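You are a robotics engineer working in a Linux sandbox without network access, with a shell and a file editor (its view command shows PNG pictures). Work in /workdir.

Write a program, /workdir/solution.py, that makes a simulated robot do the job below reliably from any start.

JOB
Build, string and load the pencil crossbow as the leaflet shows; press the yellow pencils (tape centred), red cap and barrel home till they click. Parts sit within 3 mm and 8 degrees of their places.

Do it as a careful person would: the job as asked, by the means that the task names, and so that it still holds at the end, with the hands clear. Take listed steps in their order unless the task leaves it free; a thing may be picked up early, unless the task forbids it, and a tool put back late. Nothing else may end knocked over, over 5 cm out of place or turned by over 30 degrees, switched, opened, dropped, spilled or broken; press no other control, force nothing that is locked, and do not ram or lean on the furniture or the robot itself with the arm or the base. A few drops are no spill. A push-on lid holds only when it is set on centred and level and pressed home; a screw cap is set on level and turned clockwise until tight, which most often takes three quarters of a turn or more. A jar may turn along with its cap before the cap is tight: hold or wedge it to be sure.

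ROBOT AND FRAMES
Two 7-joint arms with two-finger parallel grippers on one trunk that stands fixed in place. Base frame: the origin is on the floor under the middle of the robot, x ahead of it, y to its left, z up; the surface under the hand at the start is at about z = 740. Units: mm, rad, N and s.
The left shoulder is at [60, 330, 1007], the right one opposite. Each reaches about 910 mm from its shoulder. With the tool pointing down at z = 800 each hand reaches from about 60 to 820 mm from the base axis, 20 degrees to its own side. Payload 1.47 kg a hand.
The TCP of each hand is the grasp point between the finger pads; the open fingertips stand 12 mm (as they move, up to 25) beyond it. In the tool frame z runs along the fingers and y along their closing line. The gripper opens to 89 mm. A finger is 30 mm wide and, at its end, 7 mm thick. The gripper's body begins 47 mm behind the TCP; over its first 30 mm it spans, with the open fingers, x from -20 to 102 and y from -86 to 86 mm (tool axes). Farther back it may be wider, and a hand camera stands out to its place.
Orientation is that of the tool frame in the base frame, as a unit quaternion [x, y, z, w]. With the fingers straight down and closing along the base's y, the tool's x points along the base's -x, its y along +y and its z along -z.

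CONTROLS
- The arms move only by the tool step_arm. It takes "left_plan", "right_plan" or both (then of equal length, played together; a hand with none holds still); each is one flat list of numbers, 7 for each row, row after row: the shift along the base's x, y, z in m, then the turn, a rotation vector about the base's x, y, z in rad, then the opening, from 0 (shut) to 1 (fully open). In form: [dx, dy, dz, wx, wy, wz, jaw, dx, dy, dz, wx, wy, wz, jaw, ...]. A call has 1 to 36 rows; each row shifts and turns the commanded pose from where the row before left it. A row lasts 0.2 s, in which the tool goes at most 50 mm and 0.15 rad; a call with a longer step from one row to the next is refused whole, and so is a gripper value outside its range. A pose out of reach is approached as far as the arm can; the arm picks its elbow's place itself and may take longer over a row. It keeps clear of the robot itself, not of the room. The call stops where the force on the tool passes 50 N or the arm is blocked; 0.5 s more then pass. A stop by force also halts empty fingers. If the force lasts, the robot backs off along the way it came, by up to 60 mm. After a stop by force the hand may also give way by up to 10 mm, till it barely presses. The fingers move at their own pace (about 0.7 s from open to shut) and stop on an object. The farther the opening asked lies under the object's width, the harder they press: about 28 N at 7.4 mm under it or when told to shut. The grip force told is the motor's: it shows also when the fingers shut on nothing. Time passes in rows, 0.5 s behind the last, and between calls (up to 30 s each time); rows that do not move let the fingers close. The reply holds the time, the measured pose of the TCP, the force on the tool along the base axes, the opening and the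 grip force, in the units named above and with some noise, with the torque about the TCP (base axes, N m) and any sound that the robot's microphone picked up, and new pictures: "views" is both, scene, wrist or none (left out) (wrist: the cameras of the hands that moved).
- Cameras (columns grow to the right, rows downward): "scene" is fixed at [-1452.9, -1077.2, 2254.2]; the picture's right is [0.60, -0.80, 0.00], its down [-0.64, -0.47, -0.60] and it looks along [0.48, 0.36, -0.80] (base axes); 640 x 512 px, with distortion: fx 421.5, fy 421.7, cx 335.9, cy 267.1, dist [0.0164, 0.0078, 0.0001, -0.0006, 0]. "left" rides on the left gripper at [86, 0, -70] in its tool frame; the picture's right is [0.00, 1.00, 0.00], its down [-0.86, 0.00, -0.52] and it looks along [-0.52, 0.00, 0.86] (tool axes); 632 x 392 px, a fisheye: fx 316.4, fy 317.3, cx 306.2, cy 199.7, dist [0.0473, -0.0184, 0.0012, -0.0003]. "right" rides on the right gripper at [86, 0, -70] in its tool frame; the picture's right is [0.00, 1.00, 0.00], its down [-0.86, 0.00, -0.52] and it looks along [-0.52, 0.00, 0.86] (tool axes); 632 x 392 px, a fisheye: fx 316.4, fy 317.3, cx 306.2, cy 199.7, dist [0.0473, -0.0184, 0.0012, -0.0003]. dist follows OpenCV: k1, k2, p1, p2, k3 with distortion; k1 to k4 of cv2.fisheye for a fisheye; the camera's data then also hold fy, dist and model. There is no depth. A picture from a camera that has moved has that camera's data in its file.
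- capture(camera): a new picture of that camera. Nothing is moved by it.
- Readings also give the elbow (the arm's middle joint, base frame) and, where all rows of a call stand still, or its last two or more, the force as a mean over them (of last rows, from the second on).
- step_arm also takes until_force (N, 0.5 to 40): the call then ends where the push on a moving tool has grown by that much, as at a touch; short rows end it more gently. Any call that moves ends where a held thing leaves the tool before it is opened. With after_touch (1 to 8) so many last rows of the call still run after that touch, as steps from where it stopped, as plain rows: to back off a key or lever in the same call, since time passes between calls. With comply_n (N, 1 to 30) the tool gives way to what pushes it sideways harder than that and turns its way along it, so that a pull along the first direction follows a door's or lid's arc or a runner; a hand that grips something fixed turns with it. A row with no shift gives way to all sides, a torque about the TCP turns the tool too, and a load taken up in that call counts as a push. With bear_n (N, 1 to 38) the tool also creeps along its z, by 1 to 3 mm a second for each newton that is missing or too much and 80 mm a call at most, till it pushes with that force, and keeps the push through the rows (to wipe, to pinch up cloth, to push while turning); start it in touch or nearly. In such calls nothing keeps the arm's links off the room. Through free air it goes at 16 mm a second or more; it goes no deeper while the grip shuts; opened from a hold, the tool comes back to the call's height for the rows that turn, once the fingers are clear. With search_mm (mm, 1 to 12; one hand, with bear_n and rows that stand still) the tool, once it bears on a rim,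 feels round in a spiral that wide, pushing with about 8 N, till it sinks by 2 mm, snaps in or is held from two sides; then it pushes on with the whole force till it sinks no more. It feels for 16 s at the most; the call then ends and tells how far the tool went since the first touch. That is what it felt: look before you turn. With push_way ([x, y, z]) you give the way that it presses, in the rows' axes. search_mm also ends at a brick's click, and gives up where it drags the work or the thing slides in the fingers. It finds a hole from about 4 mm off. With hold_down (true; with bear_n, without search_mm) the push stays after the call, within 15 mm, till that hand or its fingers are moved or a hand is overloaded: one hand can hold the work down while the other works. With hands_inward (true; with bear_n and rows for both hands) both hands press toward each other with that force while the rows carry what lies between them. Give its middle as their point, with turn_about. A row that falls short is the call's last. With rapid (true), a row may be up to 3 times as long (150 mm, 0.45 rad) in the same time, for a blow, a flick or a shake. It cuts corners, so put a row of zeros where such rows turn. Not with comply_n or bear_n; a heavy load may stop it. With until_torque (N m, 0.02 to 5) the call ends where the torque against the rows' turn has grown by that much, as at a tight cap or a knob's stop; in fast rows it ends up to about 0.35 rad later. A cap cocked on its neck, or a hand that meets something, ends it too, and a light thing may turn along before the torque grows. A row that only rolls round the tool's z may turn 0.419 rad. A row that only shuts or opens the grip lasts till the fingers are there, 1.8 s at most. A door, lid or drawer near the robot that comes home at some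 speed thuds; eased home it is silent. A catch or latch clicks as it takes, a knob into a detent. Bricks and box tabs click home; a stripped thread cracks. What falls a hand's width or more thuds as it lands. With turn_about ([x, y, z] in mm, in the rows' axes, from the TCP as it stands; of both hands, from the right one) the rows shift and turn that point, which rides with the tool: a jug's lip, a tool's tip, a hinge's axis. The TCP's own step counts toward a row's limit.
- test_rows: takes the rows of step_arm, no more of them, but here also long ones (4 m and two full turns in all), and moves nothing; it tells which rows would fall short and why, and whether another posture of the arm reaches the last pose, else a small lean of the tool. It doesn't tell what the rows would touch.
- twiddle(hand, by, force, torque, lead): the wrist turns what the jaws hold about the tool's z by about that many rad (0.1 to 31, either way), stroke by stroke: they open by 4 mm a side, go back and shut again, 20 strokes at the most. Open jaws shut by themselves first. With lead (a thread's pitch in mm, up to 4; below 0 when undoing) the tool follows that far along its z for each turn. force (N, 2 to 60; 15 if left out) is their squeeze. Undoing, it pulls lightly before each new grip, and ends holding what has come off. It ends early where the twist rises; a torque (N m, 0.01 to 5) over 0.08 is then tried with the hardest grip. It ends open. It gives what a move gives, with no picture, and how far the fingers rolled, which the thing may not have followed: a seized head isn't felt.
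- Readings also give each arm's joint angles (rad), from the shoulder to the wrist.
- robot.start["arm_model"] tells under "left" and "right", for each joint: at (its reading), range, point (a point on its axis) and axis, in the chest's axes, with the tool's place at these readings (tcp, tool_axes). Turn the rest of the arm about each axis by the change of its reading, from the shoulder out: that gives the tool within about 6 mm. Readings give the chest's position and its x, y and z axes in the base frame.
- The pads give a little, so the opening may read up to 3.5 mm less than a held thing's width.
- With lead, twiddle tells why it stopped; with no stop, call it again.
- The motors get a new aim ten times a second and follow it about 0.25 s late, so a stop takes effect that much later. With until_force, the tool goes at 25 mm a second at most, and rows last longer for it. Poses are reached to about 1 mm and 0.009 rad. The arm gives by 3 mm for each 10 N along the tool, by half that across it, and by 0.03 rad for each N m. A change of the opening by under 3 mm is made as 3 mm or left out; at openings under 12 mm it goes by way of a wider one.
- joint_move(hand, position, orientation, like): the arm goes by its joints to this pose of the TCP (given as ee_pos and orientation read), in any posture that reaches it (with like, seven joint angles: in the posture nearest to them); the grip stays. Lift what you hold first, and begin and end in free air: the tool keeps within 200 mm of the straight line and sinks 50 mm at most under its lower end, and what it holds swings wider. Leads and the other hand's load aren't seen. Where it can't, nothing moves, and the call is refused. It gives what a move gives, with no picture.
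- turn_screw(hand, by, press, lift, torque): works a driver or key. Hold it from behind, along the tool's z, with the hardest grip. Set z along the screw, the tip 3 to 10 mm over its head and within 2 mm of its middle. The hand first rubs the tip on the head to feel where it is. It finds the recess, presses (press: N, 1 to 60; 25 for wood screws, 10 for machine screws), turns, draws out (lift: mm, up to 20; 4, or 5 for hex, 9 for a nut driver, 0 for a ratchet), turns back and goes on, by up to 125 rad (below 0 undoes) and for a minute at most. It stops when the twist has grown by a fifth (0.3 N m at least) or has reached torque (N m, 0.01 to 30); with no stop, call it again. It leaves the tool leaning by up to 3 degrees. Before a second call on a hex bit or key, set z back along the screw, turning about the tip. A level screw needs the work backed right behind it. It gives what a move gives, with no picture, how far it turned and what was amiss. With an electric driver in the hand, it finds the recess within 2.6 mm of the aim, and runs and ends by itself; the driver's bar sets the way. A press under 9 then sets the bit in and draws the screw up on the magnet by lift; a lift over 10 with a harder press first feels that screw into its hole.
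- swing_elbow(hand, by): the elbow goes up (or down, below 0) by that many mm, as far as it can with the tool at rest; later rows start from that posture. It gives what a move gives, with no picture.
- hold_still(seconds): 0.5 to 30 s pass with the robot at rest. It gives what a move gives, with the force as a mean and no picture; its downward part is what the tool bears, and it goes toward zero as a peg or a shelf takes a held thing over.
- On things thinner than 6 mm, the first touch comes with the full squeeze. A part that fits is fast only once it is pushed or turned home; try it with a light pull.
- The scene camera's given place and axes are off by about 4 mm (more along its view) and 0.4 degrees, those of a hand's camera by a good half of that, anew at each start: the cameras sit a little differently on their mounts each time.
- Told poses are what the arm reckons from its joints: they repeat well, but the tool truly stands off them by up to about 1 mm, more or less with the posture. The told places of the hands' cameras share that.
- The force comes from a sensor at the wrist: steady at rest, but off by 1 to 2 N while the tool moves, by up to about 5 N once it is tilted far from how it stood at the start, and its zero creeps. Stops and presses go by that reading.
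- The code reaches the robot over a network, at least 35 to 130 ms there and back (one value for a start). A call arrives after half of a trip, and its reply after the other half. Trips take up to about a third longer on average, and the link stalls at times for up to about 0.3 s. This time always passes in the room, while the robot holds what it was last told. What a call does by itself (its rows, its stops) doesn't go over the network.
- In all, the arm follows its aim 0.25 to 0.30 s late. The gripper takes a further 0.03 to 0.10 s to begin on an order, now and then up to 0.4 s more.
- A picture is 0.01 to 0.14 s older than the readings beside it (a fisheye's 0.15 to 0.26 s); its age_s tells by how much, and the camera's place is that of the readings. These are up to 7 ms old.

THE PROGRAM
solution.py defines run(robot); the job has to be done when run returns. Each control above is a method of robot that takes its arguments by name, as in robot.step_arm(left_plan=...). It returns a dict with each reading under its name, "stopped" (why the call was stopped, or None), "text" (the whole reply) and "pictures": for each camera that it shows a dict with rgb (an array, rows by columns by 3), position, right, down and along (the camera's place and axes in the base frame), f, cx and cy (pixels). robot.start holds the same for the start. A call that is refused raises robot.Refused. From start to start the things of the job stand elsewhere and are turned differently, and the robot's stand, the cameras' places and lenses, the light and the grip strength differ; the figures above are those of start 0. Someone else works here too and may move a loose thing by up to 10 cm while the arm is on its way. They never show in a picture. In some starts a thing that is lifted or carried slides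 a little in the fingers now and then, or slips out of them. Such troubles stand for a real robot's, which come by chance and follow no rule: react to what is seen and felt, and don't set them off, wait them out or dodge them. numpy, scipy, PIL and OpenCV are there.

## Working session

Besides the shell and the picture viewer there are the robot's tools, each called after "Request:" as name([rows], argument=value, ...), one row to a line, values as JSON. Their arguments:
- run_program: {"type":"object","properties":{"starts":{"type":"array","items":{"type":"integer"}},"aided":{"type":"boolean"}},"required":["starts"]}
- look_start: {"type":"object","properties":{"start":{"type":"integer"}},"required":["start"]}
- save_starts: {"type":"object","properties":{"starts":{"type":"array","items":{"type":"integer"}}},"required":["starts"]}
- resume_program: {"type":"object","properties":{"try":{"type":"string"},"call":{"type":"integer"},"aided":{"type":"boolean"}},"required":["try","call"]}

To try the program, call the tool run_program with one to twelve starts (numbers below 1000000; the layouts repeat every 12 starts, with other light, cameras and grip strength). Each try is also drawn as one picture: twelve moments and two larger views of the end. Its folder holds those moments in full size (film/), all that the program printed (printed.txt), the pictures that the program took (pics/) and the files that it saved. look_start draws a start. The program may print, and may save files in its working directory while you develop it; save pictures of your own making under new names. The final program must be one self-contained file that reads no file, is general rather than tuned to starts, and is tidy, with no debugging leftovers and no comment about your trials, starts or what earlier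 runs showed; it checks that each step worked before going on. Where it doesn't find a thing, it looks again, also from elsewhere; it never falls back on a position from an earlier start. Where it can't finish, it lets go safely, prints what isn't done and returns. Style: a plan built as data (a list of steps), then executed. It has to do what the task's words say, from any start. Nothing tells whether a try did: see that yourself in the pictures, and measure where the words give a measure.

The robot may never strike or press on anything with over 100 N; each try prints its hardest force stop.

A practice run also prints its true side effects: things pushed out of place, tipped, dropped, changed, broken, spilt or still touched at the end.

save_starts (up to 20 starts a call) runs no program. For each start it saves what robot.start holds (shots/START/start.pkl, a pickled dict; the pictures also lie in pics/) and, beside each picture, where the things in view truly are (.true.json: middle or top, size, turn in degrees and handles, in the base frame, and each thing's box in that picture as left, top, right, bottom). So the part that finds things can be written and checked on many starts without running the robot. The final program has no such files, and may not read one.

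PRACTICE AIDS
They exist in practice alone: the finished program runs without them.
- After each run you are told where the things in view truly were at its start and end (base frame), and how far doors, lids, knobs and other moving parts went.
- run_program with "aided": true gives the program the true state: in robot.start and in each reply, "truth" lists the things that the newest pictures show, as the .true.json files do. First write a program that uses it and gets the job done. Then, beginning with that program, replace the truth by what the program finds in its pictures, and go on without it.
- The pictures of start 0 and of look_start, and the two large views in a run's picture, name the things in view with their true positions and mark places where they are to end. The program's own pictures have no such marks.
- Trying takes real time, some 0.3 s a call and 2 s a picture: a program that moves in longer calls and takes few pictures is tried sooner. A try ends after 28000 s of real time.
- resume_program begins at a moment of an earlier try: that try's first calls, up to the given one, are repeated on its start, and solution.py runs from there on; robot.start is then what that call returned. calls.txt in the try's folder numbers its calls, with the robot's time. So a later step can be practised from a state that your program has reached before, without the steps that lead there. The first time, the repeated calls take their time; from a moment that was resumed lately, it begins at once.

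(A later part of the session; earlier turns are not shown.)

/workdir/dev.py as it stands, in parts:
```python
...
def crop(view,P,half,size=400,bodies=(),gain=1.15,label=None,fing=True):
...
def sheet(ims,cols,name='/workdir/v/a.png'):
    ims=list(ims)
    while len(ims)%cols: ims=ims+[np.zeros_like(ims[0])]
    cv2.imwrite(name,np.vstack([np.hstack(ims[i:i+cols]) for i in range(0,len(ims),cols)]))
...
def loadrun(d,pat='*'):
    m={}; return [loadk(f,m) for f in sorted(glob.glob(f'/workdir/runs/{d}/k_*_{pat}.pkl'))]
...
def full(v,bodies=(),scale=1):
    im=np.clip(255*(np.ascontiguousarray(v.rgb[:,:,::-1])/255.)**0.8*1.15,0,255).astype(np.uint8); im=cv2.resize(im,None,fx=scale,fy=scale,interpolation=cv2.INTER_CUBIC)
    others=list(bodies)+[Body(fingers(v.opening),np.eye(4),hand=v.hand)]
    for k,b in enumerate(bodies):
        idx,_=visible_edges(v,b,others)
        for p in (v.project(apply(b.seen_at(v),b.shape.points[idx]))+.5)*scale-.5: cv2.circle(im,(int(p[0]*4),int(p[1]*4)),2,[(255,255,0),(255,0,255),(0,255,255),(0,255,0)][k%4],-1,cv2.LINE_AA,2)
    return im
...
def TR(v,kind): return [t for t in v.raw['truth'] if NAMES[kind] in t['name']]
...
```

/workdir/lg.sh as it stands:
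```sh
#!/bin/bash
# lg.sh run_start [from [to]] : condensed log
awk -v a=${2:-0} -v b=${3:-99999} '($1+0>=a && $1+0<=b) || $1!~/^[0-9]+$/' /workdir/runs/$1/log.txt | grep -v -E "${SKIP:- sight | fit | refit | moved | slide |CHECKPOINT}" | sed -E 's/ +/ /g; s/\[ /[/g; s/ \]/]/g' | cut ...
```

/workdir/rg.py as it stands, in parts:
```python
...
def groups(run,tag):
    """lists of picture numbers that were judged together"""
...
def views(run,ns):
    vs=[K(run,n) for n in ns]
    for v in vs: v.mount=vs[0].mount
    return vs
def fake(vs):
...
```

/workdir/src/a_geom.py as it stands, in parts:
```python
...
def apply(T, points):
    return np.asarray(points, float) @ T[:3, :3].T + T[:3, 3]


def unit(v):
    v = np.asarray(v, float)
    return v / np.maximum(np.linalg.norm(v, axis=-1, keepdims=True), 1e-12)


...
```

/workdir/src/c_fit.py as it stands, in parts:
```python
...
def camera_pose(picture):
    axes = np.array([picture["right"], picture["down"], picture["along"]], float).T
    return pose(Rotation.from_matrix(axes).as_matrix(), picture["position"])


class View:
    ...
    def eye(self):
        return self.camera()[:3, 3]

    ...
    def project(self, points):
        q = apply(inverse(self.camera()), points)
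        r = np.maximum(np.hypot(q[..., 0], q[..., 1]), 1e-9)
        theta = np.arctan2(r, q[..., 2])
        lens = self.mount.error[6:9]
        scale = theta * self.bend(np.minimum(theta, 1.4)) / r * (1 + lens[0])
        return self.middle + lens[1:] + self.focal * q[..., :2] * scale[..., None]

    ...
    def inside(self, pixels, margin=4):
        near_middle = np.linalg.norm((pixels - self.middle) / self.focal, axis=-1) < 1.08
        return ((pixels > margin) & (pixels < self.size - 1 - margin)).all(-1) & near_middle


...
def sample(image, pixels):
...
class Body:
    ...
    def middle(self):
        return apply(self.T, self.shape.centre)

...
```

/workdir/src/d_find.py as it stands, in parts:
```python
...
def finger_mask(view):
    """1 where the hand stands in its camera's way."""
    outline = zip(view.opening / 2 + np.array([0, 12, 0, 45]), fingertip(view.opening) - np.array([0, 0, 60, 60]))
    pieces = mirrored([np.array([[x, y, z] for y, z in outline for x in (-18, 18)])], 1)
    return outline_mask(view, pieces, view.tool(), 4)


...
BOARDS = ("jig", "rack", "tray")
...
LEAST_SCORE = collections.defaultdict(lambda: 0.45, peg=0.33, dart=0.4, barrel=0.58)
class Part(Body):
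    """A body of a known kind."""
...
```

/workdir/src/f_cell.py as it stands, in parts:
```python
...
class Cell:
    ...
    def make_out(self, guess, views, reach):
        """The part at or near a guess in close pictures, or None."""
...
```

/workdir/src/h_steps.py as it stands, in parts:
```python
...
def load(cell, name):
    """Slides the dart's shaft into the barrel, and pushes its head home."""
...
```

View /workdir/v/a.png

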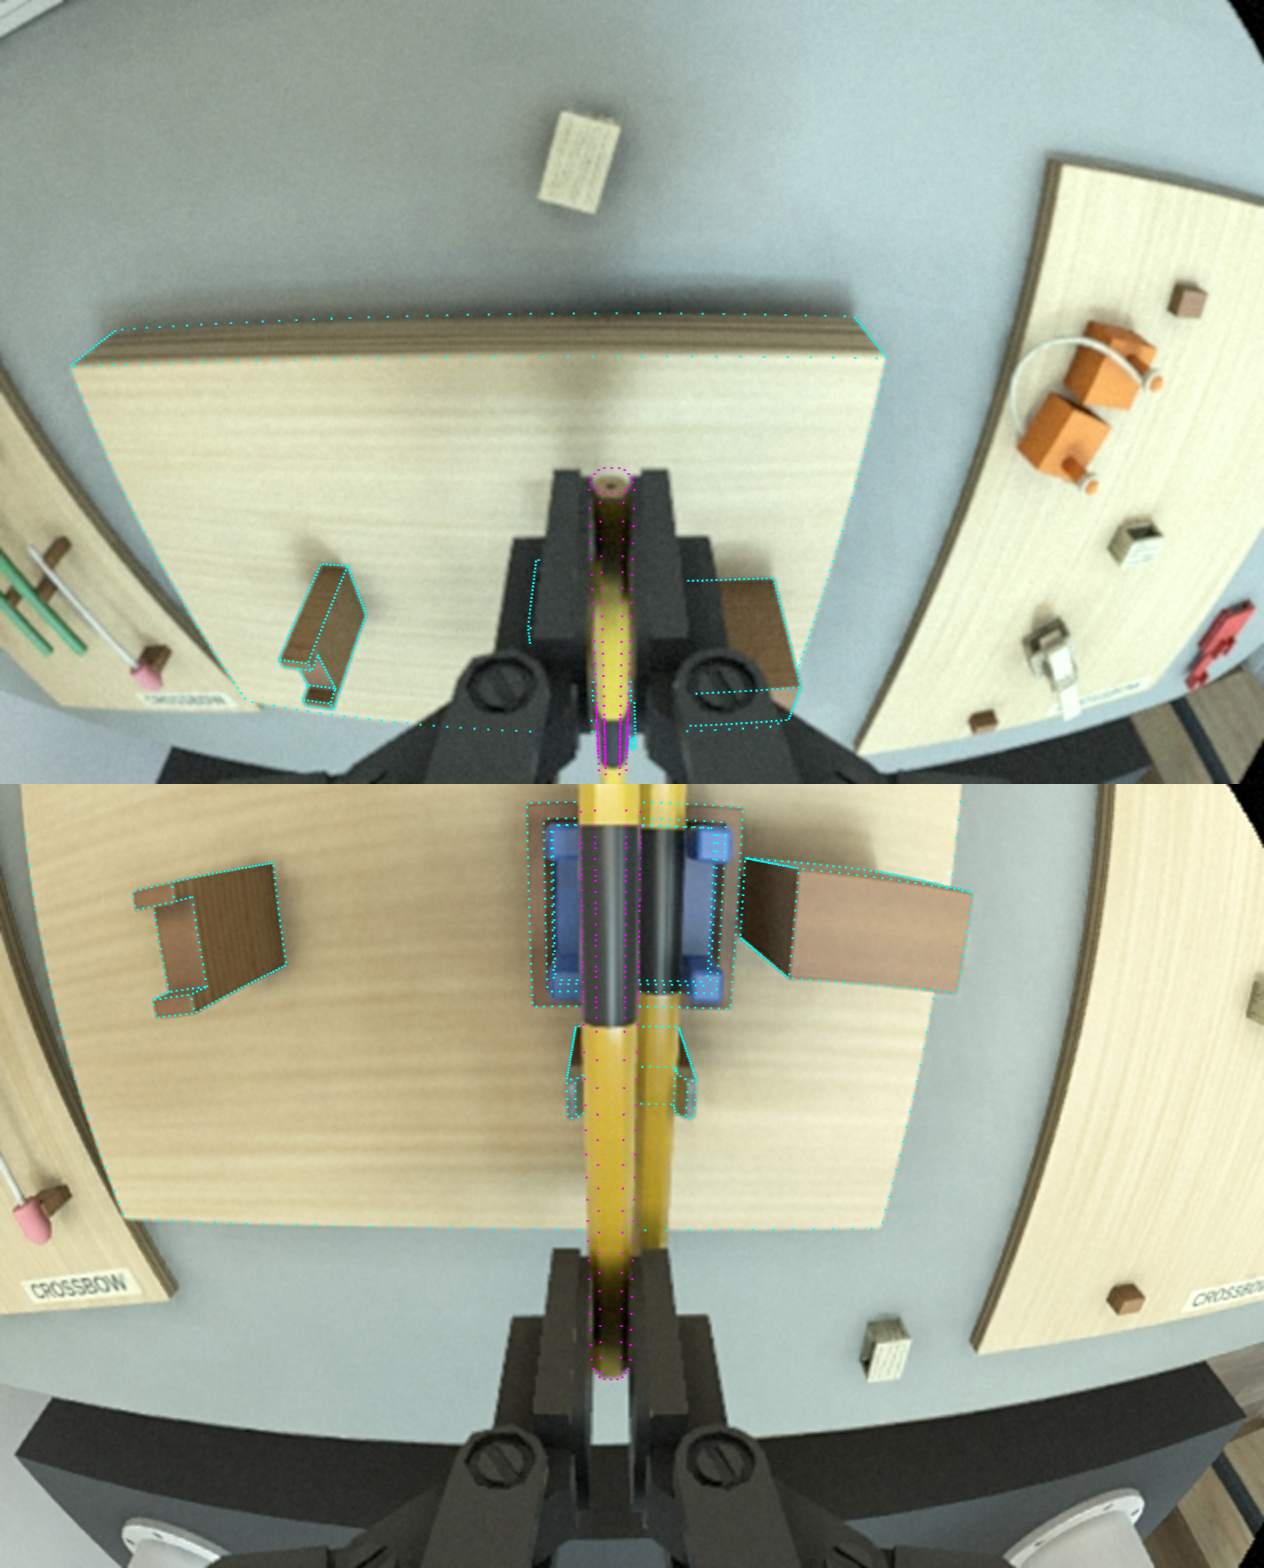

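```bash
cd /workdir && export OMP_NUM_THREADS=1; SKIP='XXX' ./lg.sh 024_start113 1215 1310 | cut -c1-200 | head -50; SKIP='XXX' ./lg.sh 024_start108 330 490 | cut -c1-170 | head -70
```

```text
1218 fit band [503.54 -92.99 820.59] tilt 170 [0.22 0.11 0.07]
1218 sight band 0.71 [366.38 -179.16 808.]
1218 sight band 0.49 [366.38 18.84 794.]
1218 sight band 0.37 [402.38 45.84 766.]
1218 fit band [355.28 -193.13 810.33] tilt 180 [0.32 0.15 0.28]
1218 fit band [503.54 -92.99 820.59] tilt 170 [0.22 0.11 0.07]
1252 refit jig 0.69 3883
1252 moved jig [-0.56 1.46 0. 0. 0. 0.17]
1252 refit rack 0.71 5000
1252 moved rack [-0.09 -0.37 0. 0. 0. 0.12]
1252 refit tray 0.69 1391
1252 moved tray [0.08 1.32 0. 0. -0. -0.]
1252 sight band 0.64 [359. 469. 797.]
1252 sight band 0.64 [194. 433. 809.]
1252 sight band 0.6 [419. 688. 757.]
1252 sight band 0.57 [599. -515. 745.]
1252 fit band [358.71 463.61 793.48] tilt 180 [0.43 0.17 0.39]
1265 sight band 0.42 [361.71 460.61 787.]
1265 fit band [368.89 454.67 787.18] tilt 14 [0.41 0.15 0.31]
1265 fit band [357.67 466.18 807.03] tilt 180 [0.39 0.14 0.33]
1265 sight band 0.64 [341.71 566.61 752.]
1265 fit band [340. 566.22 754.66] tilt 18 [0.71 0.27 0.91]
1265 fit band [357.67 466.18 807.03] tilt 180 [0.39 0.14 0.33]
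1274 sight band 0.56 [334.01 560.23 766.]
1274 fit band [332.97 550.84 744.78] tilt 0 [0.36 0.1 0.52]
1274 fit band [332.97 550.83 744.72] tilt 0 [0.36 0.1 0.52]
1274 sight band 0.6 [230.01 564.23 808.]
1274 sight band 0.57 [224.01 447.23 780.]
1274 sight band 0.56 [209.01 525.23 745.]
1274 fit band [239.94 563.38 809.65] tilt 180 [0.64 0.2 0.65]
1274 fit band [332.97 550.83 744.72] tilt 0 [0.36 0.1 0.52]
1280 # 1654.6 {'stopped': 'stopped in row 6 (left hand): the force on the tool passed its limit at 65 N (the readings are from after the stop); the commanded pose is now the measured one'}
1282 # 1656.4 {'stopped': 'stopped in row 6 (left hand): the force on the tool passed its limit at 50 N (the readings are from after the stop); the commanded pose is now the measured one'}
1284 # 1658.2 {'stopped': 'stopped in row 6 (left hand): the force on the tool passed its limit at 50 N (the readings are from after the stop); the commanded pose is now the measured one'}
1286 # 1660.1 {'stopped': 'stopped in row 7 (left hand): the force on the tool passed its limit at 62 N (the readings are from after the stop); the commanded pose is now the measured one'}
1287 # 1661.0 {'stopped': 'stopped (left hand): the force on the tool passed its limit at 50 N (the readings are from after the stop); the commanded pose is now the measured one', 'stopped (
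1290 no direct way [303.21 617.57 1021.93 -0. 0.02 0. -19.23] [301.36 626.72 881.38 -0. -0. 0. -17.62]
1295 # 1672.8 {'stopped': 'stopped in row 20 (left hand): the force on the tool passed its limit at 50 N (the readings are from after the stop); the commanded pose is now the measured one'}
1297 # 1680.5 {'stopped': 'stopped in row 36 (left hand): the force on the tool passed its limit at 54 N (the readings are from after the stop); the commanded pose is now the measured one'}
1299 # 1687.9 {'stopped': 'stopped in row 35 (left hand): the force on the tool passed its limit at 51 N (the readings are from after the stop); the commanded pose is now the measured one'}
1301 # 1695.3 {'stopped': 'stopped in row 35 (left hand): the force on the tool passed its limit at 50 N (the readings are from after the stop); the commanded pose is now the measured one'}
1303 # 1702.8 {'stopped': 'stopped in row 35 (left hand): the force on the tool passed its limit at 50 N (the readings are from after the stop); the commanded pose is now the measured one'}
1304 # 1703.8 {'stopped': 'stopped (left hand): the force on the tool passed its limit at 50 N (the readings are from after the stop); the commanded pose is now the measured one', 'stopped (
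1305 # 1704.8 {'stopped': 'stopped (left hand): the force on the tool passed its limit at 50 N (the readings are from after the stop); the commanded pose is now the measured one', 'stopped (
1306 # 1705.7 {'stopped': 'stopped (left hand): the force on the tool passed its limit at 50 N (the readings are from after the stop); the commanded pose is now the measured one', 'stopped (
1306 FAILURE the left hand found no way to its aim confirm>thread_on>locate>study>inspect>travel
1309 END 1710.0 cpu 248
 335 last look [0.35 -0.59 0.2 -0.01 -0.05 -0.12] 0.78 0.8
 341 picked [0.17 -0.01 -0.16 0.08 -0.19 -0.11] opening 34.4 width 34.2 force [0. -0.2 0.2]
 345 # 395.1 {'stopped': 'stopped in row 6 (right hand): the held thing left the tool; the commanded pose is now the measured one'}
 345 FAILURE the cap slipped out of the fingers lay>travel><genexpr>>glide><genexpr>>follow>check_load
 345 STEP lay cap 1 395.1
 355 refit tray 0.55 584
 355 moved tray [-0.31 0.89 0. -0. -0. -0.04]
 355 sight cap 0.95 [562.41 -144.65 752.]
 355 sight cap 0.49 [583.41 -108.65 815.]
 355 fit cap [558.78 -135.2 749.84] tilt 179 [0.39 0.41 1.65]
 389 refit jig 0.79 2303
 389 moved jig [0.34 -0.13 0. -0. 0. 0.03]
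 389 refit rack 0.77 2936
 389 moved rack [0.28 -0.68 0. 0. 0. 0.08]
 389 refit tray 0.74 1039
 389 moved tray [1.11 0.64 0. 0. 0. -0.02]
 389 sight cap 0.91 [560. -149. 757.]
 389 sight cap 0.51 [659. -542. 809.]
 389 fit cap [560.07 -135.94 750.14] tilt 173 [0.69 0.58 2.1]
 389 sight tip 0.97 [347. -14. 757.]
 389 sight tip 0.59 [326. 16. 797.]
 389 fit tip [350.13 -7.23 763.74] tilt 0 [0.74 0.49 1.93]
 389 sight tip 0.9 [335. 31. 757.]
 389 fit tip [332.64 23.63 752.31] tilt 90 [0.74 0.44 1.76]
 389 sight barrel 0.82 [446. 379. 765.]
 389 sight barrel 0.55 [344. -524. 809.]
 389 sight barrel 0.5 [185. -386. 797.]
 389 sight barrel 0.44 [476. 382. 765.]
 389 sight barrel 0.43 [407. 379. 765.]
 389 sight barrel 0.39 [185. -428. 785.]
 389 sight barrel 0.3 [341. 70. 745.]
 389 sight barrel 0.3 [368. -413. 745.]
 389 fit barrel [445.52 377.13 768.63] tilt 0 [0.86 0.39 1.25]
 389 fit barrel [345.67 -527.75 807.48] tilt 1 [0.36 0.18 0.55]
 389 sight dart 2.17 [320. 373. 773.]
 389 sight dart 1.35 [677. -518. 745.]
 389 fit dart [319.59 373.98 769.01] tilt 0 [0.82 0.34 1.16]
 389 sight peg 0.72 [341. -53. 745.]
 389 sight peg 0.72 [941. -527. 785.]
 389 sight peg 0.71 [908. -524. 809.]
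 389 sight peg 0.69 [362. -422. 809.]
 389 sight peg 0.66 [941. -425. 785.]
 389 sight peg 0.65 [197. 181. 745.]
 389 sight peg 0.64 [941. -473. 785.]
 389 sight peg 0.64 [908. -416. 809.]
 389 sight peg 0.64 [194. 211. 745.]
 389 sight peg 0.63 [908. -461. 809.]
 389 sight peg 0.63 [908. -368. 809.]
 389 fit peg [343.72 -49.76 758.16] tilt 114 [0.3 0.1 0.39]
 389 fit peg [942.93 -527.71 783.16] tilt 42 [0.29 0.14 0.17]
 389 fit peg [898.86 -531.56 808.57] tilt 118 [0.34 0.13 0.21]
 389 fit peg [354.83 -412.62 797.78] tilt 91 [0.35 0.13 0.22]
 389 fit peg [943.07 -440.34 777.02] tilt 110 [0.4 0.16 0.3]
 389 sight band 0.7 [407. -92. 745.]
 389 sight band 0.65 [203. 466. 797.]
 389 sight band 0.62 [950. -551. 773.]
 389 fit band [405.11 -88.46 755.89] tilt 180 [0.73 0.27 1.05]
 389 sight band 0.69 [530. 205. 745.]
 389 sight band 0.65 [203. 466. 797.]
 389 sight band 0.62 [950. -551. 773.]
 389 sight band 0.62 [194. 193. 757.]
 389 fit band [530.03 201.4 747.97] tilt 180 [0.71 0.29 1.06]
 399 refit tray 0.75 158
 399 moved tray [-0.2 -0.2 0. -0. -0. -0.]
 399 sight cap 0.99 [560. -148.85 759.]
 399 fit cap [560.58 -135.46 747.64] tilt 180 [0.43 0.43 1.51]
 399 sight cap 0.94 [561. -144.85 752.]
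 399 sight cap 0.6 [534. -264.85 815.]
 399 fit cap [560.45 -135.45 747.73] tilt 180 [0.42 0.43 1.5]
 433 refit jig 0.78 2388
```

View /workdir/start0/pics/000_scene.png

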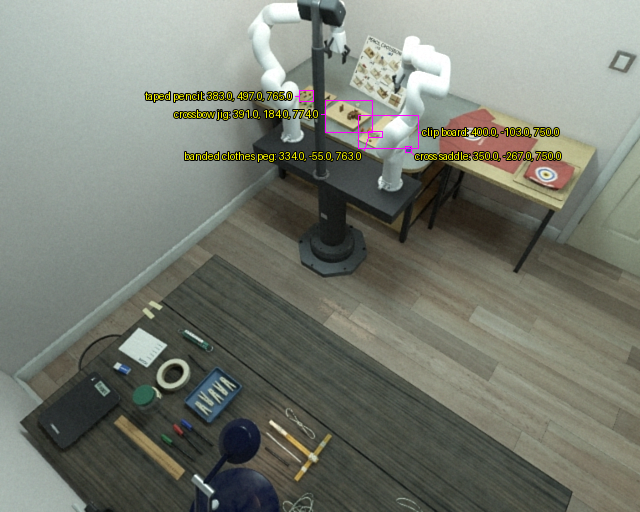

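```bash
cd /workdir && export OMP_NUM_THREADS=1; ls shots/0/pics shots; python - <<'E'
from dev import *
ims=[]
for s in range(12):
    f=glob.glob(f'shots/{s}/pics/*scene.png')[0]; im=cv2.imread(f); j=json.load(open(f[:-4]+'.json'))
    if s==0: print(j)
    C=camera_pose(j); R=C[:3,:3].T; t=-R@C[:3,3]
    Km=np.array([[j['f'],0,j['cx']],[0,j.get('fy',j['f']),j['cy']],[0,0,1]])
    # rectified top view at table height
    xs=np.arange(1200,-200,-4.); ys=np.arange(1000,-900,-4.)
    X,Y=np.meshgrid(xs,ys,indexing='ij'); P=np.dstack([X,Y,np.full(X.shape,740.)]).reshape(-1,3)
    px=cv2.projectPoints(P,cv2.Rodrigues(R)[0],t,Km,np.array(j['dist']))[0].reshape(X.shape+(2,)).astype(np.float32)
    o=cv2.remap(im,px,None,cv2.INTER_CUBIC)
    cv2.rectangle(o,(int((1000-700)/4),int((1200-960)/4)),(int((1000+560)/4),int((1200-185)/4)),(0,0,255),1)
    cv2.putText(o,str(s),(5,18),0,.6,(0,0,255),2); ims.append(o)
sheet(ims,3)
E
```

```text
shots:
0
1
10
11
12
13
14
15
16
17
18
19
2
20
21
22
23
24
26
3
38
4
5
50
6
7
8
9

shots/0/pics:
000_left.json
000_left.png
000_left.true.json
000_right.json
000_right.png
000_right.true.json
000_scene.json
000_scene.png
000_scene.true.json
{'position': [-1452.9, -1077.2, 2254.2], 'right': [0.5952, -0.8036, 0.0], 'down': [-0.6409, -0.4747, -0.6033], 'along': [0.4848, 0.3591, -0.7975], 'f': 421.5, 'cx': 335.9, 'cy': 267.1, 'fy': 421.7, 'dist': [0.0164, 0.0078, 0.0001, -0.0006, 0], 'model': 'radial', 'age_s': 0.104}
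```

View /workdir/v/a.png

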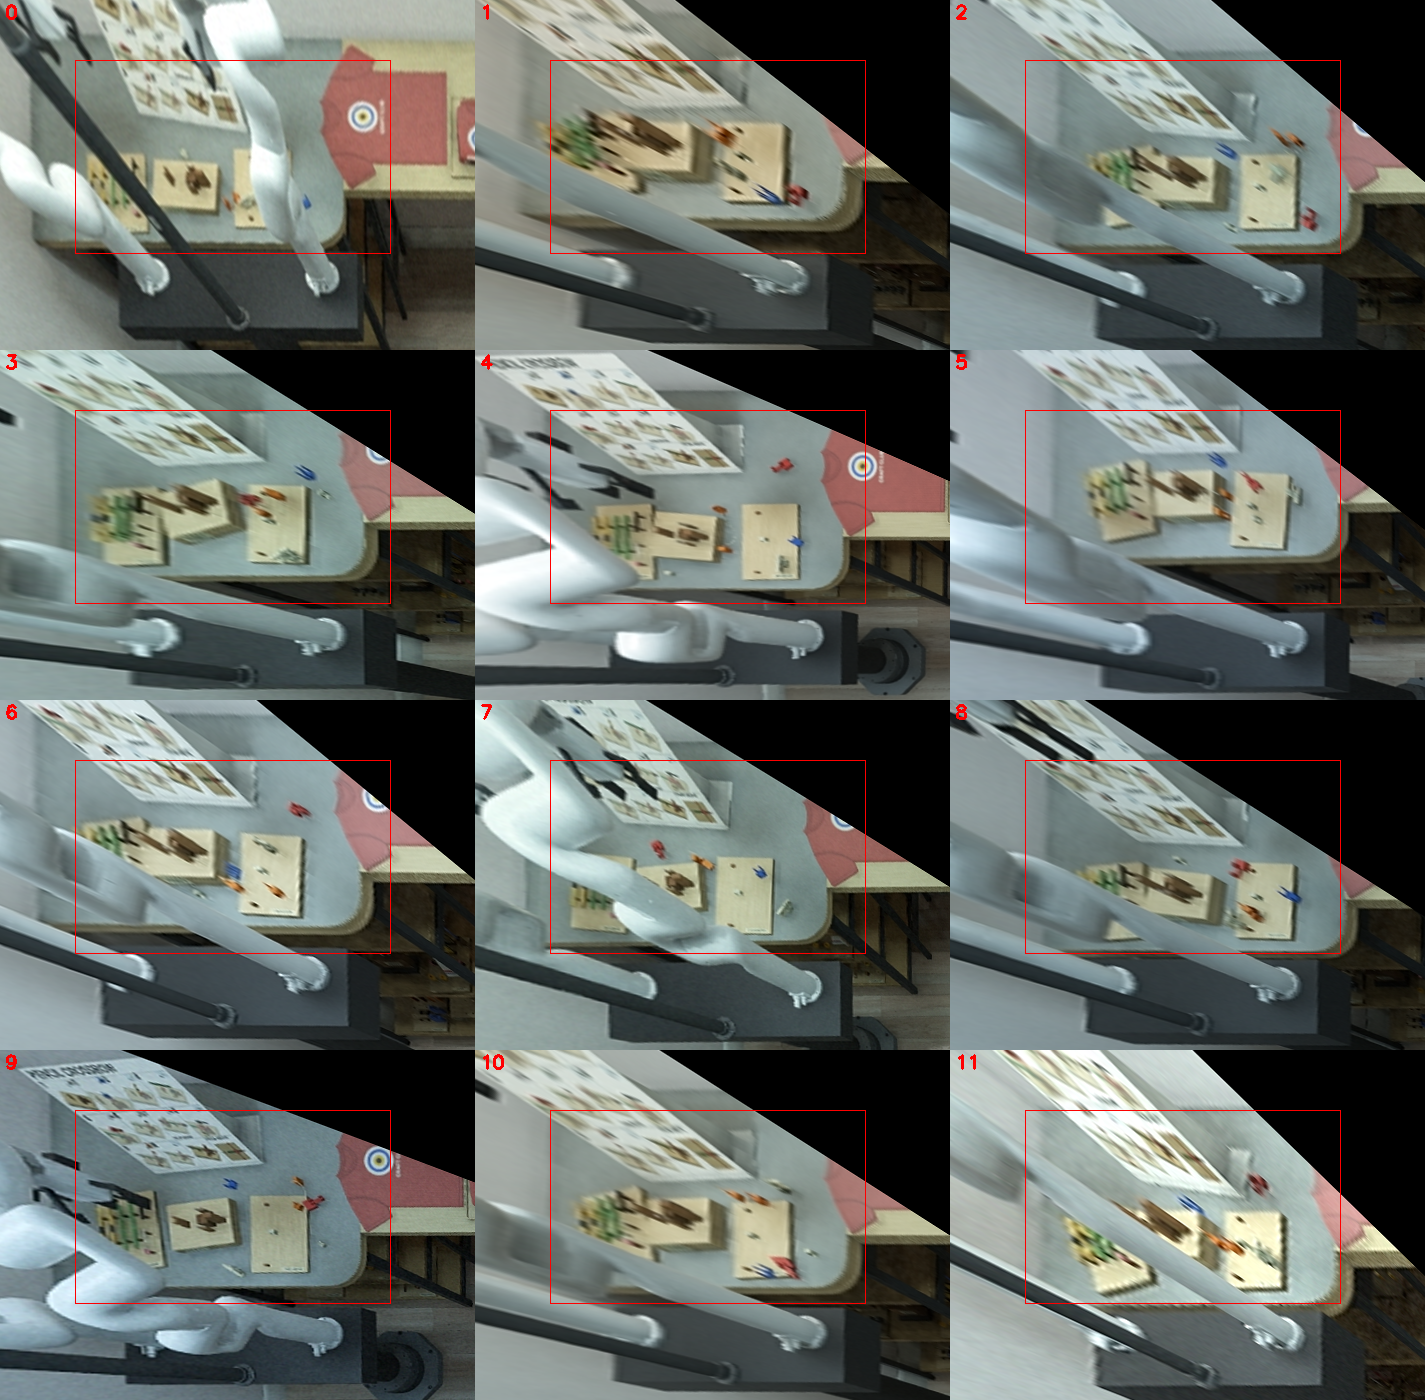

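```bash
cd /workdir && export OMP_NUM_THREADS=1; python - <<'E'
from rg import *
ims=[]
for s in range(12,24):
    run=f'023_start{s}'
    vs=loadrun(run); last=vs[-1]; bs=[Part(k,T) for k,T in last.raw['bodies']]
    vs=[v for v in vs if v.tag=='survey'][:8]
    xs=np.arange(900,100,-3.); ys=np.arange(950,-700,-3.)
    X,Y=np.meshgrid(xs,ys,indexing='ij'); P=np.dstack([X,Y,np.full(X.shape,740.)])
    tot=np.zeros(X.shape+(3,)); W=np.zeros(X.shape)+1e-9
    for v in vs:
        px=v.project(P); w=v.inside(px)*(1-sample(finger_mask(v),px))*unit(v.eye()-P)[...,2]**8
        tot+=w[...,None]*sample(v.rgb[:,:,::-1].astype(np.float32),px); W+=w
    o=np.clip(tot/W[...,None]*1.1,0,255).astype(np.uint8)
    c=np.vstack([apply(b.T,b.shape.corners) for b in bs if b.kind in BOARDS]); lo,hi=c.min(0),c.max(0)
    f=lambda x,y:(int((950-y)/3),int((900-x)/3))
    cv2.rectangle(o,f(hi[0]+300,hi[1]+120),f(lo[0]-40,lo[1]-170),(0,0,255),1)
    for y in (600,700,800): cv2.line(o,f(900,y),f(850,y),(255,0,0),1)
    print(s%12,lo[:2],hi[:2],[(b.kind,b.middle()[:2].round()) for b in bs if b.kind in BOARDS])
    cv2.putText(o,str(s%12),(5,18),0,.6,(0,0,255),2); ims.append(o)
sheet(ims,3)
E
```

```text
0 [ 220.39 -212.56] [548.15 569.91] [('jig', array([389., 184.])), ('rack', array([373., 456.])), ('tray', array([ 398., -102.]))]
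1 [ 332.48 -314.13] [679.92 512.57] [('jig', array([513.,  82.])), ('rack', array([506., 367.])), ('tray', array([ 497., -204.]))]
2 [ 297.89 -363.27] [636.09 432.32] [('jig', array([470.,  40.])), ('rack', array([474., 304.])), ('tray', array([ 449., -252.]))]
3 [ 334.62 -258.11] [647.74 533.88] [('jig', array([534., 129.])), ('rack', array([488., 419.])), ('tray', array([ 493., -143.]))]
4 [ 271.77 -295.08] [583.55 509.65] [('jig', array([444., 133.])), ('rack', array([426., 393.])), ('tray', array([ 431., -182.]))]
5 [ 416.56 -323.91] [787.64 494.89] [('jig', array([621.,  66.])), ('rack', array([621., 361.])), ('tray', array([ 574., -204.]))]
6 [ 274.98 -310.29] [637.43 492.95] [('jig', array([530.,  97.])), ('rack', array([475., 365.])), ('tray', array([ 430., -193.]))]
7 [ 266.92 -206.18] [599.46 595.61] [('jig', array([441., 184.])), ('rack', array([438., 469.])), ('tray', array([421., -91.]))]
8 [ 223.41 -375.69] [543.67 447.84] [('jig', array([395.,  35.])), ('rack', array([383., 325.])), ('tray', array([ 391., -262.]))]
9 [ 292.   -259.24] [620.23 551.76] [('jig', array([478., 128.])), ('rack', array([456., 422.])), ('tray', array([ 447., -149.]))]
10 [ 273.23 -261.64] [637.46 563.69] [('jig', array([475., 134.])), ('rack', array([467., 424.])), ('tray', array([ 428., -145.]))]
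11 [ 226.34 -321.57] [570.97 495.06] [('jig', array([415.,  70.])), ('rack', array([399., 352.])), ('tray', array([ 393., -211.]))]
```

View /workdir/v/a.png

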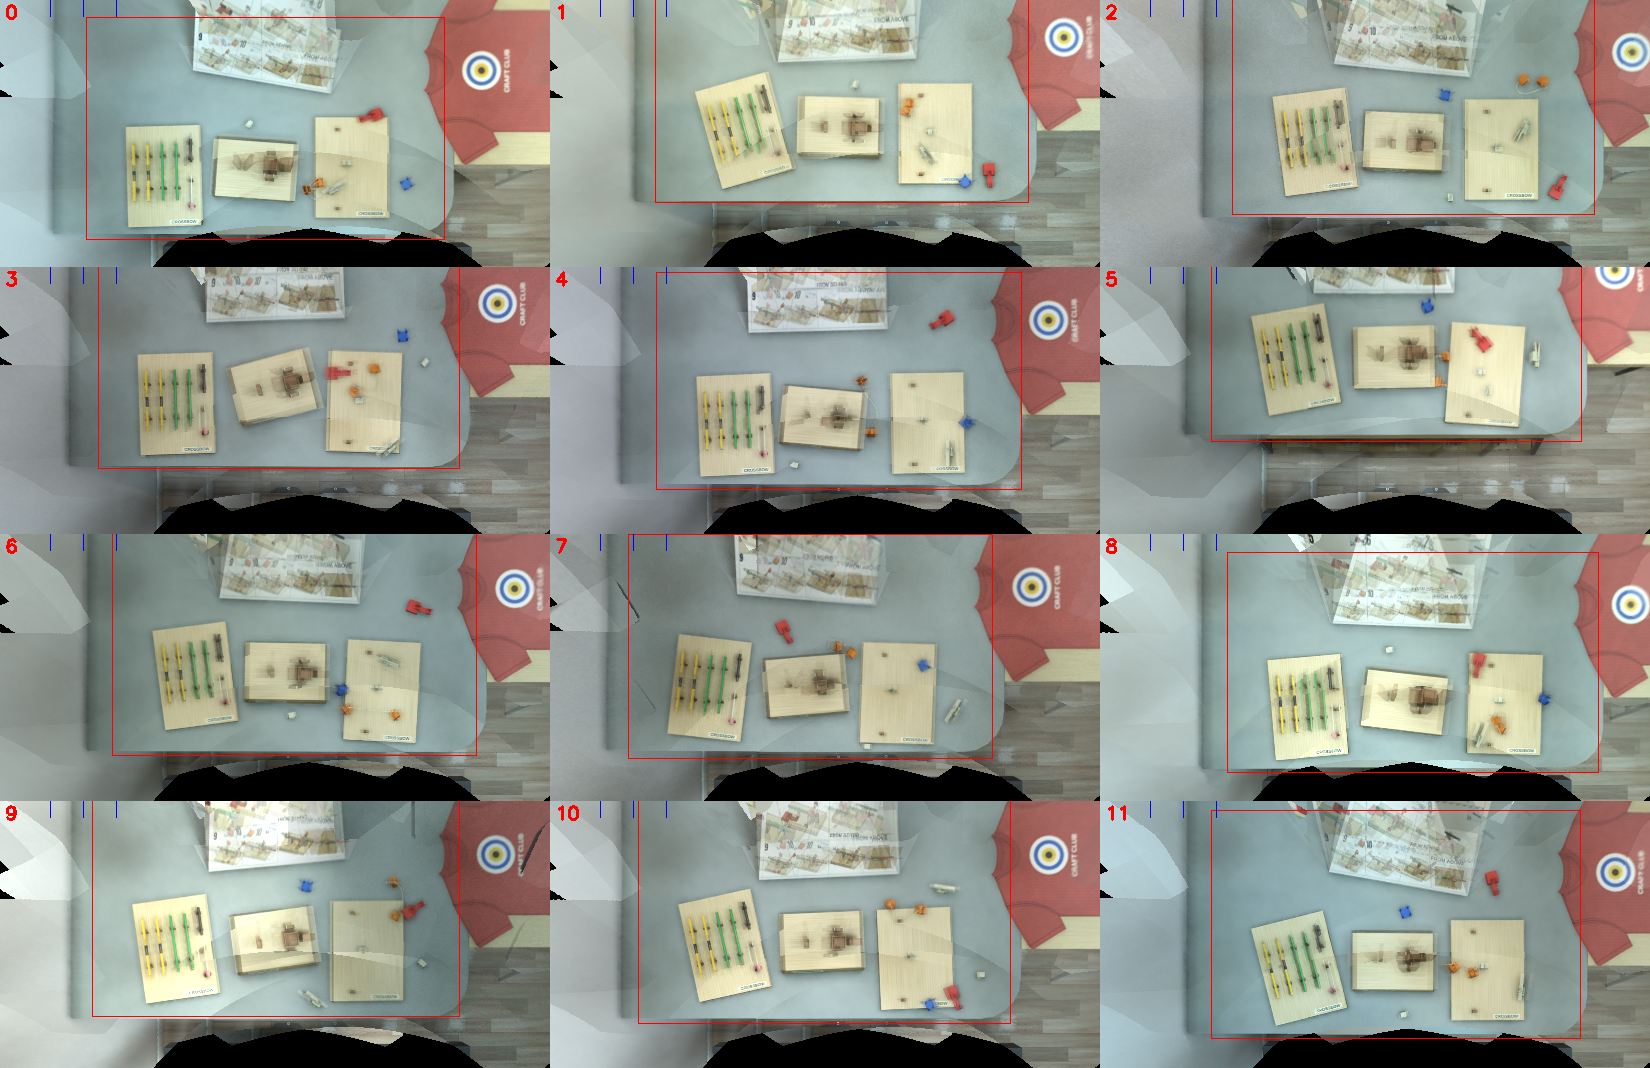

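```bash
cd /workdir && export OMP_NUM_THREADS=1; python - <<'E'
from rg import *
import dev
ims=[]
run='024_start108'
for n in (355,399):
    ns=[g for g in groups(run,'study') if g[-1]==n][0]; vs=views(run,ns); c=fake(vs)
    g=[b for b in c.loose if b.kind=='cap'][0]; print(TR(vs[0],'cap'))
    LEAST_SCORE['cap']=0.2; dev.VERB=1
    p=c.make_out(g,vs,18); print(p.T)
    for v in vs: ims.append(crop(v,p.middle(),50,440,[p]))
sheet(ims,3)
E
```

```text
[{'name': 'cross cap', 'centre': [559.0, -136.0, 749.0], 'size': [72.0, 34.0, 16.0], 'yaw': 89.0, 'tilt': 172, 'foot_top_z': [739.0, 760.0]}]
      sight cap 0.25 [ 537.41 -133.65  745.  ]
      fit cap [ 549.8  -134.88  754.51] tilt 21 [0.23 0.21 0.89]
[[  -0.07    0.93    0.35  548.29]
 [  -1.     -0.06   -0.05 -115.45]
 [  -0.03   -0.35    0.93  747.51]
 [   0.      0.      0.      1.  ]]
[{'name': 'cross cap', 'centre': [559.0, -136.0, 749.0], 'size': [72.0, 34.0, 16.0], 'yaw': 89.0, 'tilt': 172, 'foot_top_z': [739.0, 760.0]}]
      sight cap 0.95 [ 563.   -145.85  752.  ]
      fit cap [ 560.7  -136.28  748.91] tilt 179 [0.34 0.34 1.5 ]
[[  -0.07    1.     -0.01  562.22]
 [   1.      0.07    0.   -155.29]
 [   0.     -0.01   -1.    756.94]
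 [   0.      0.      0.      1.  ]]
```

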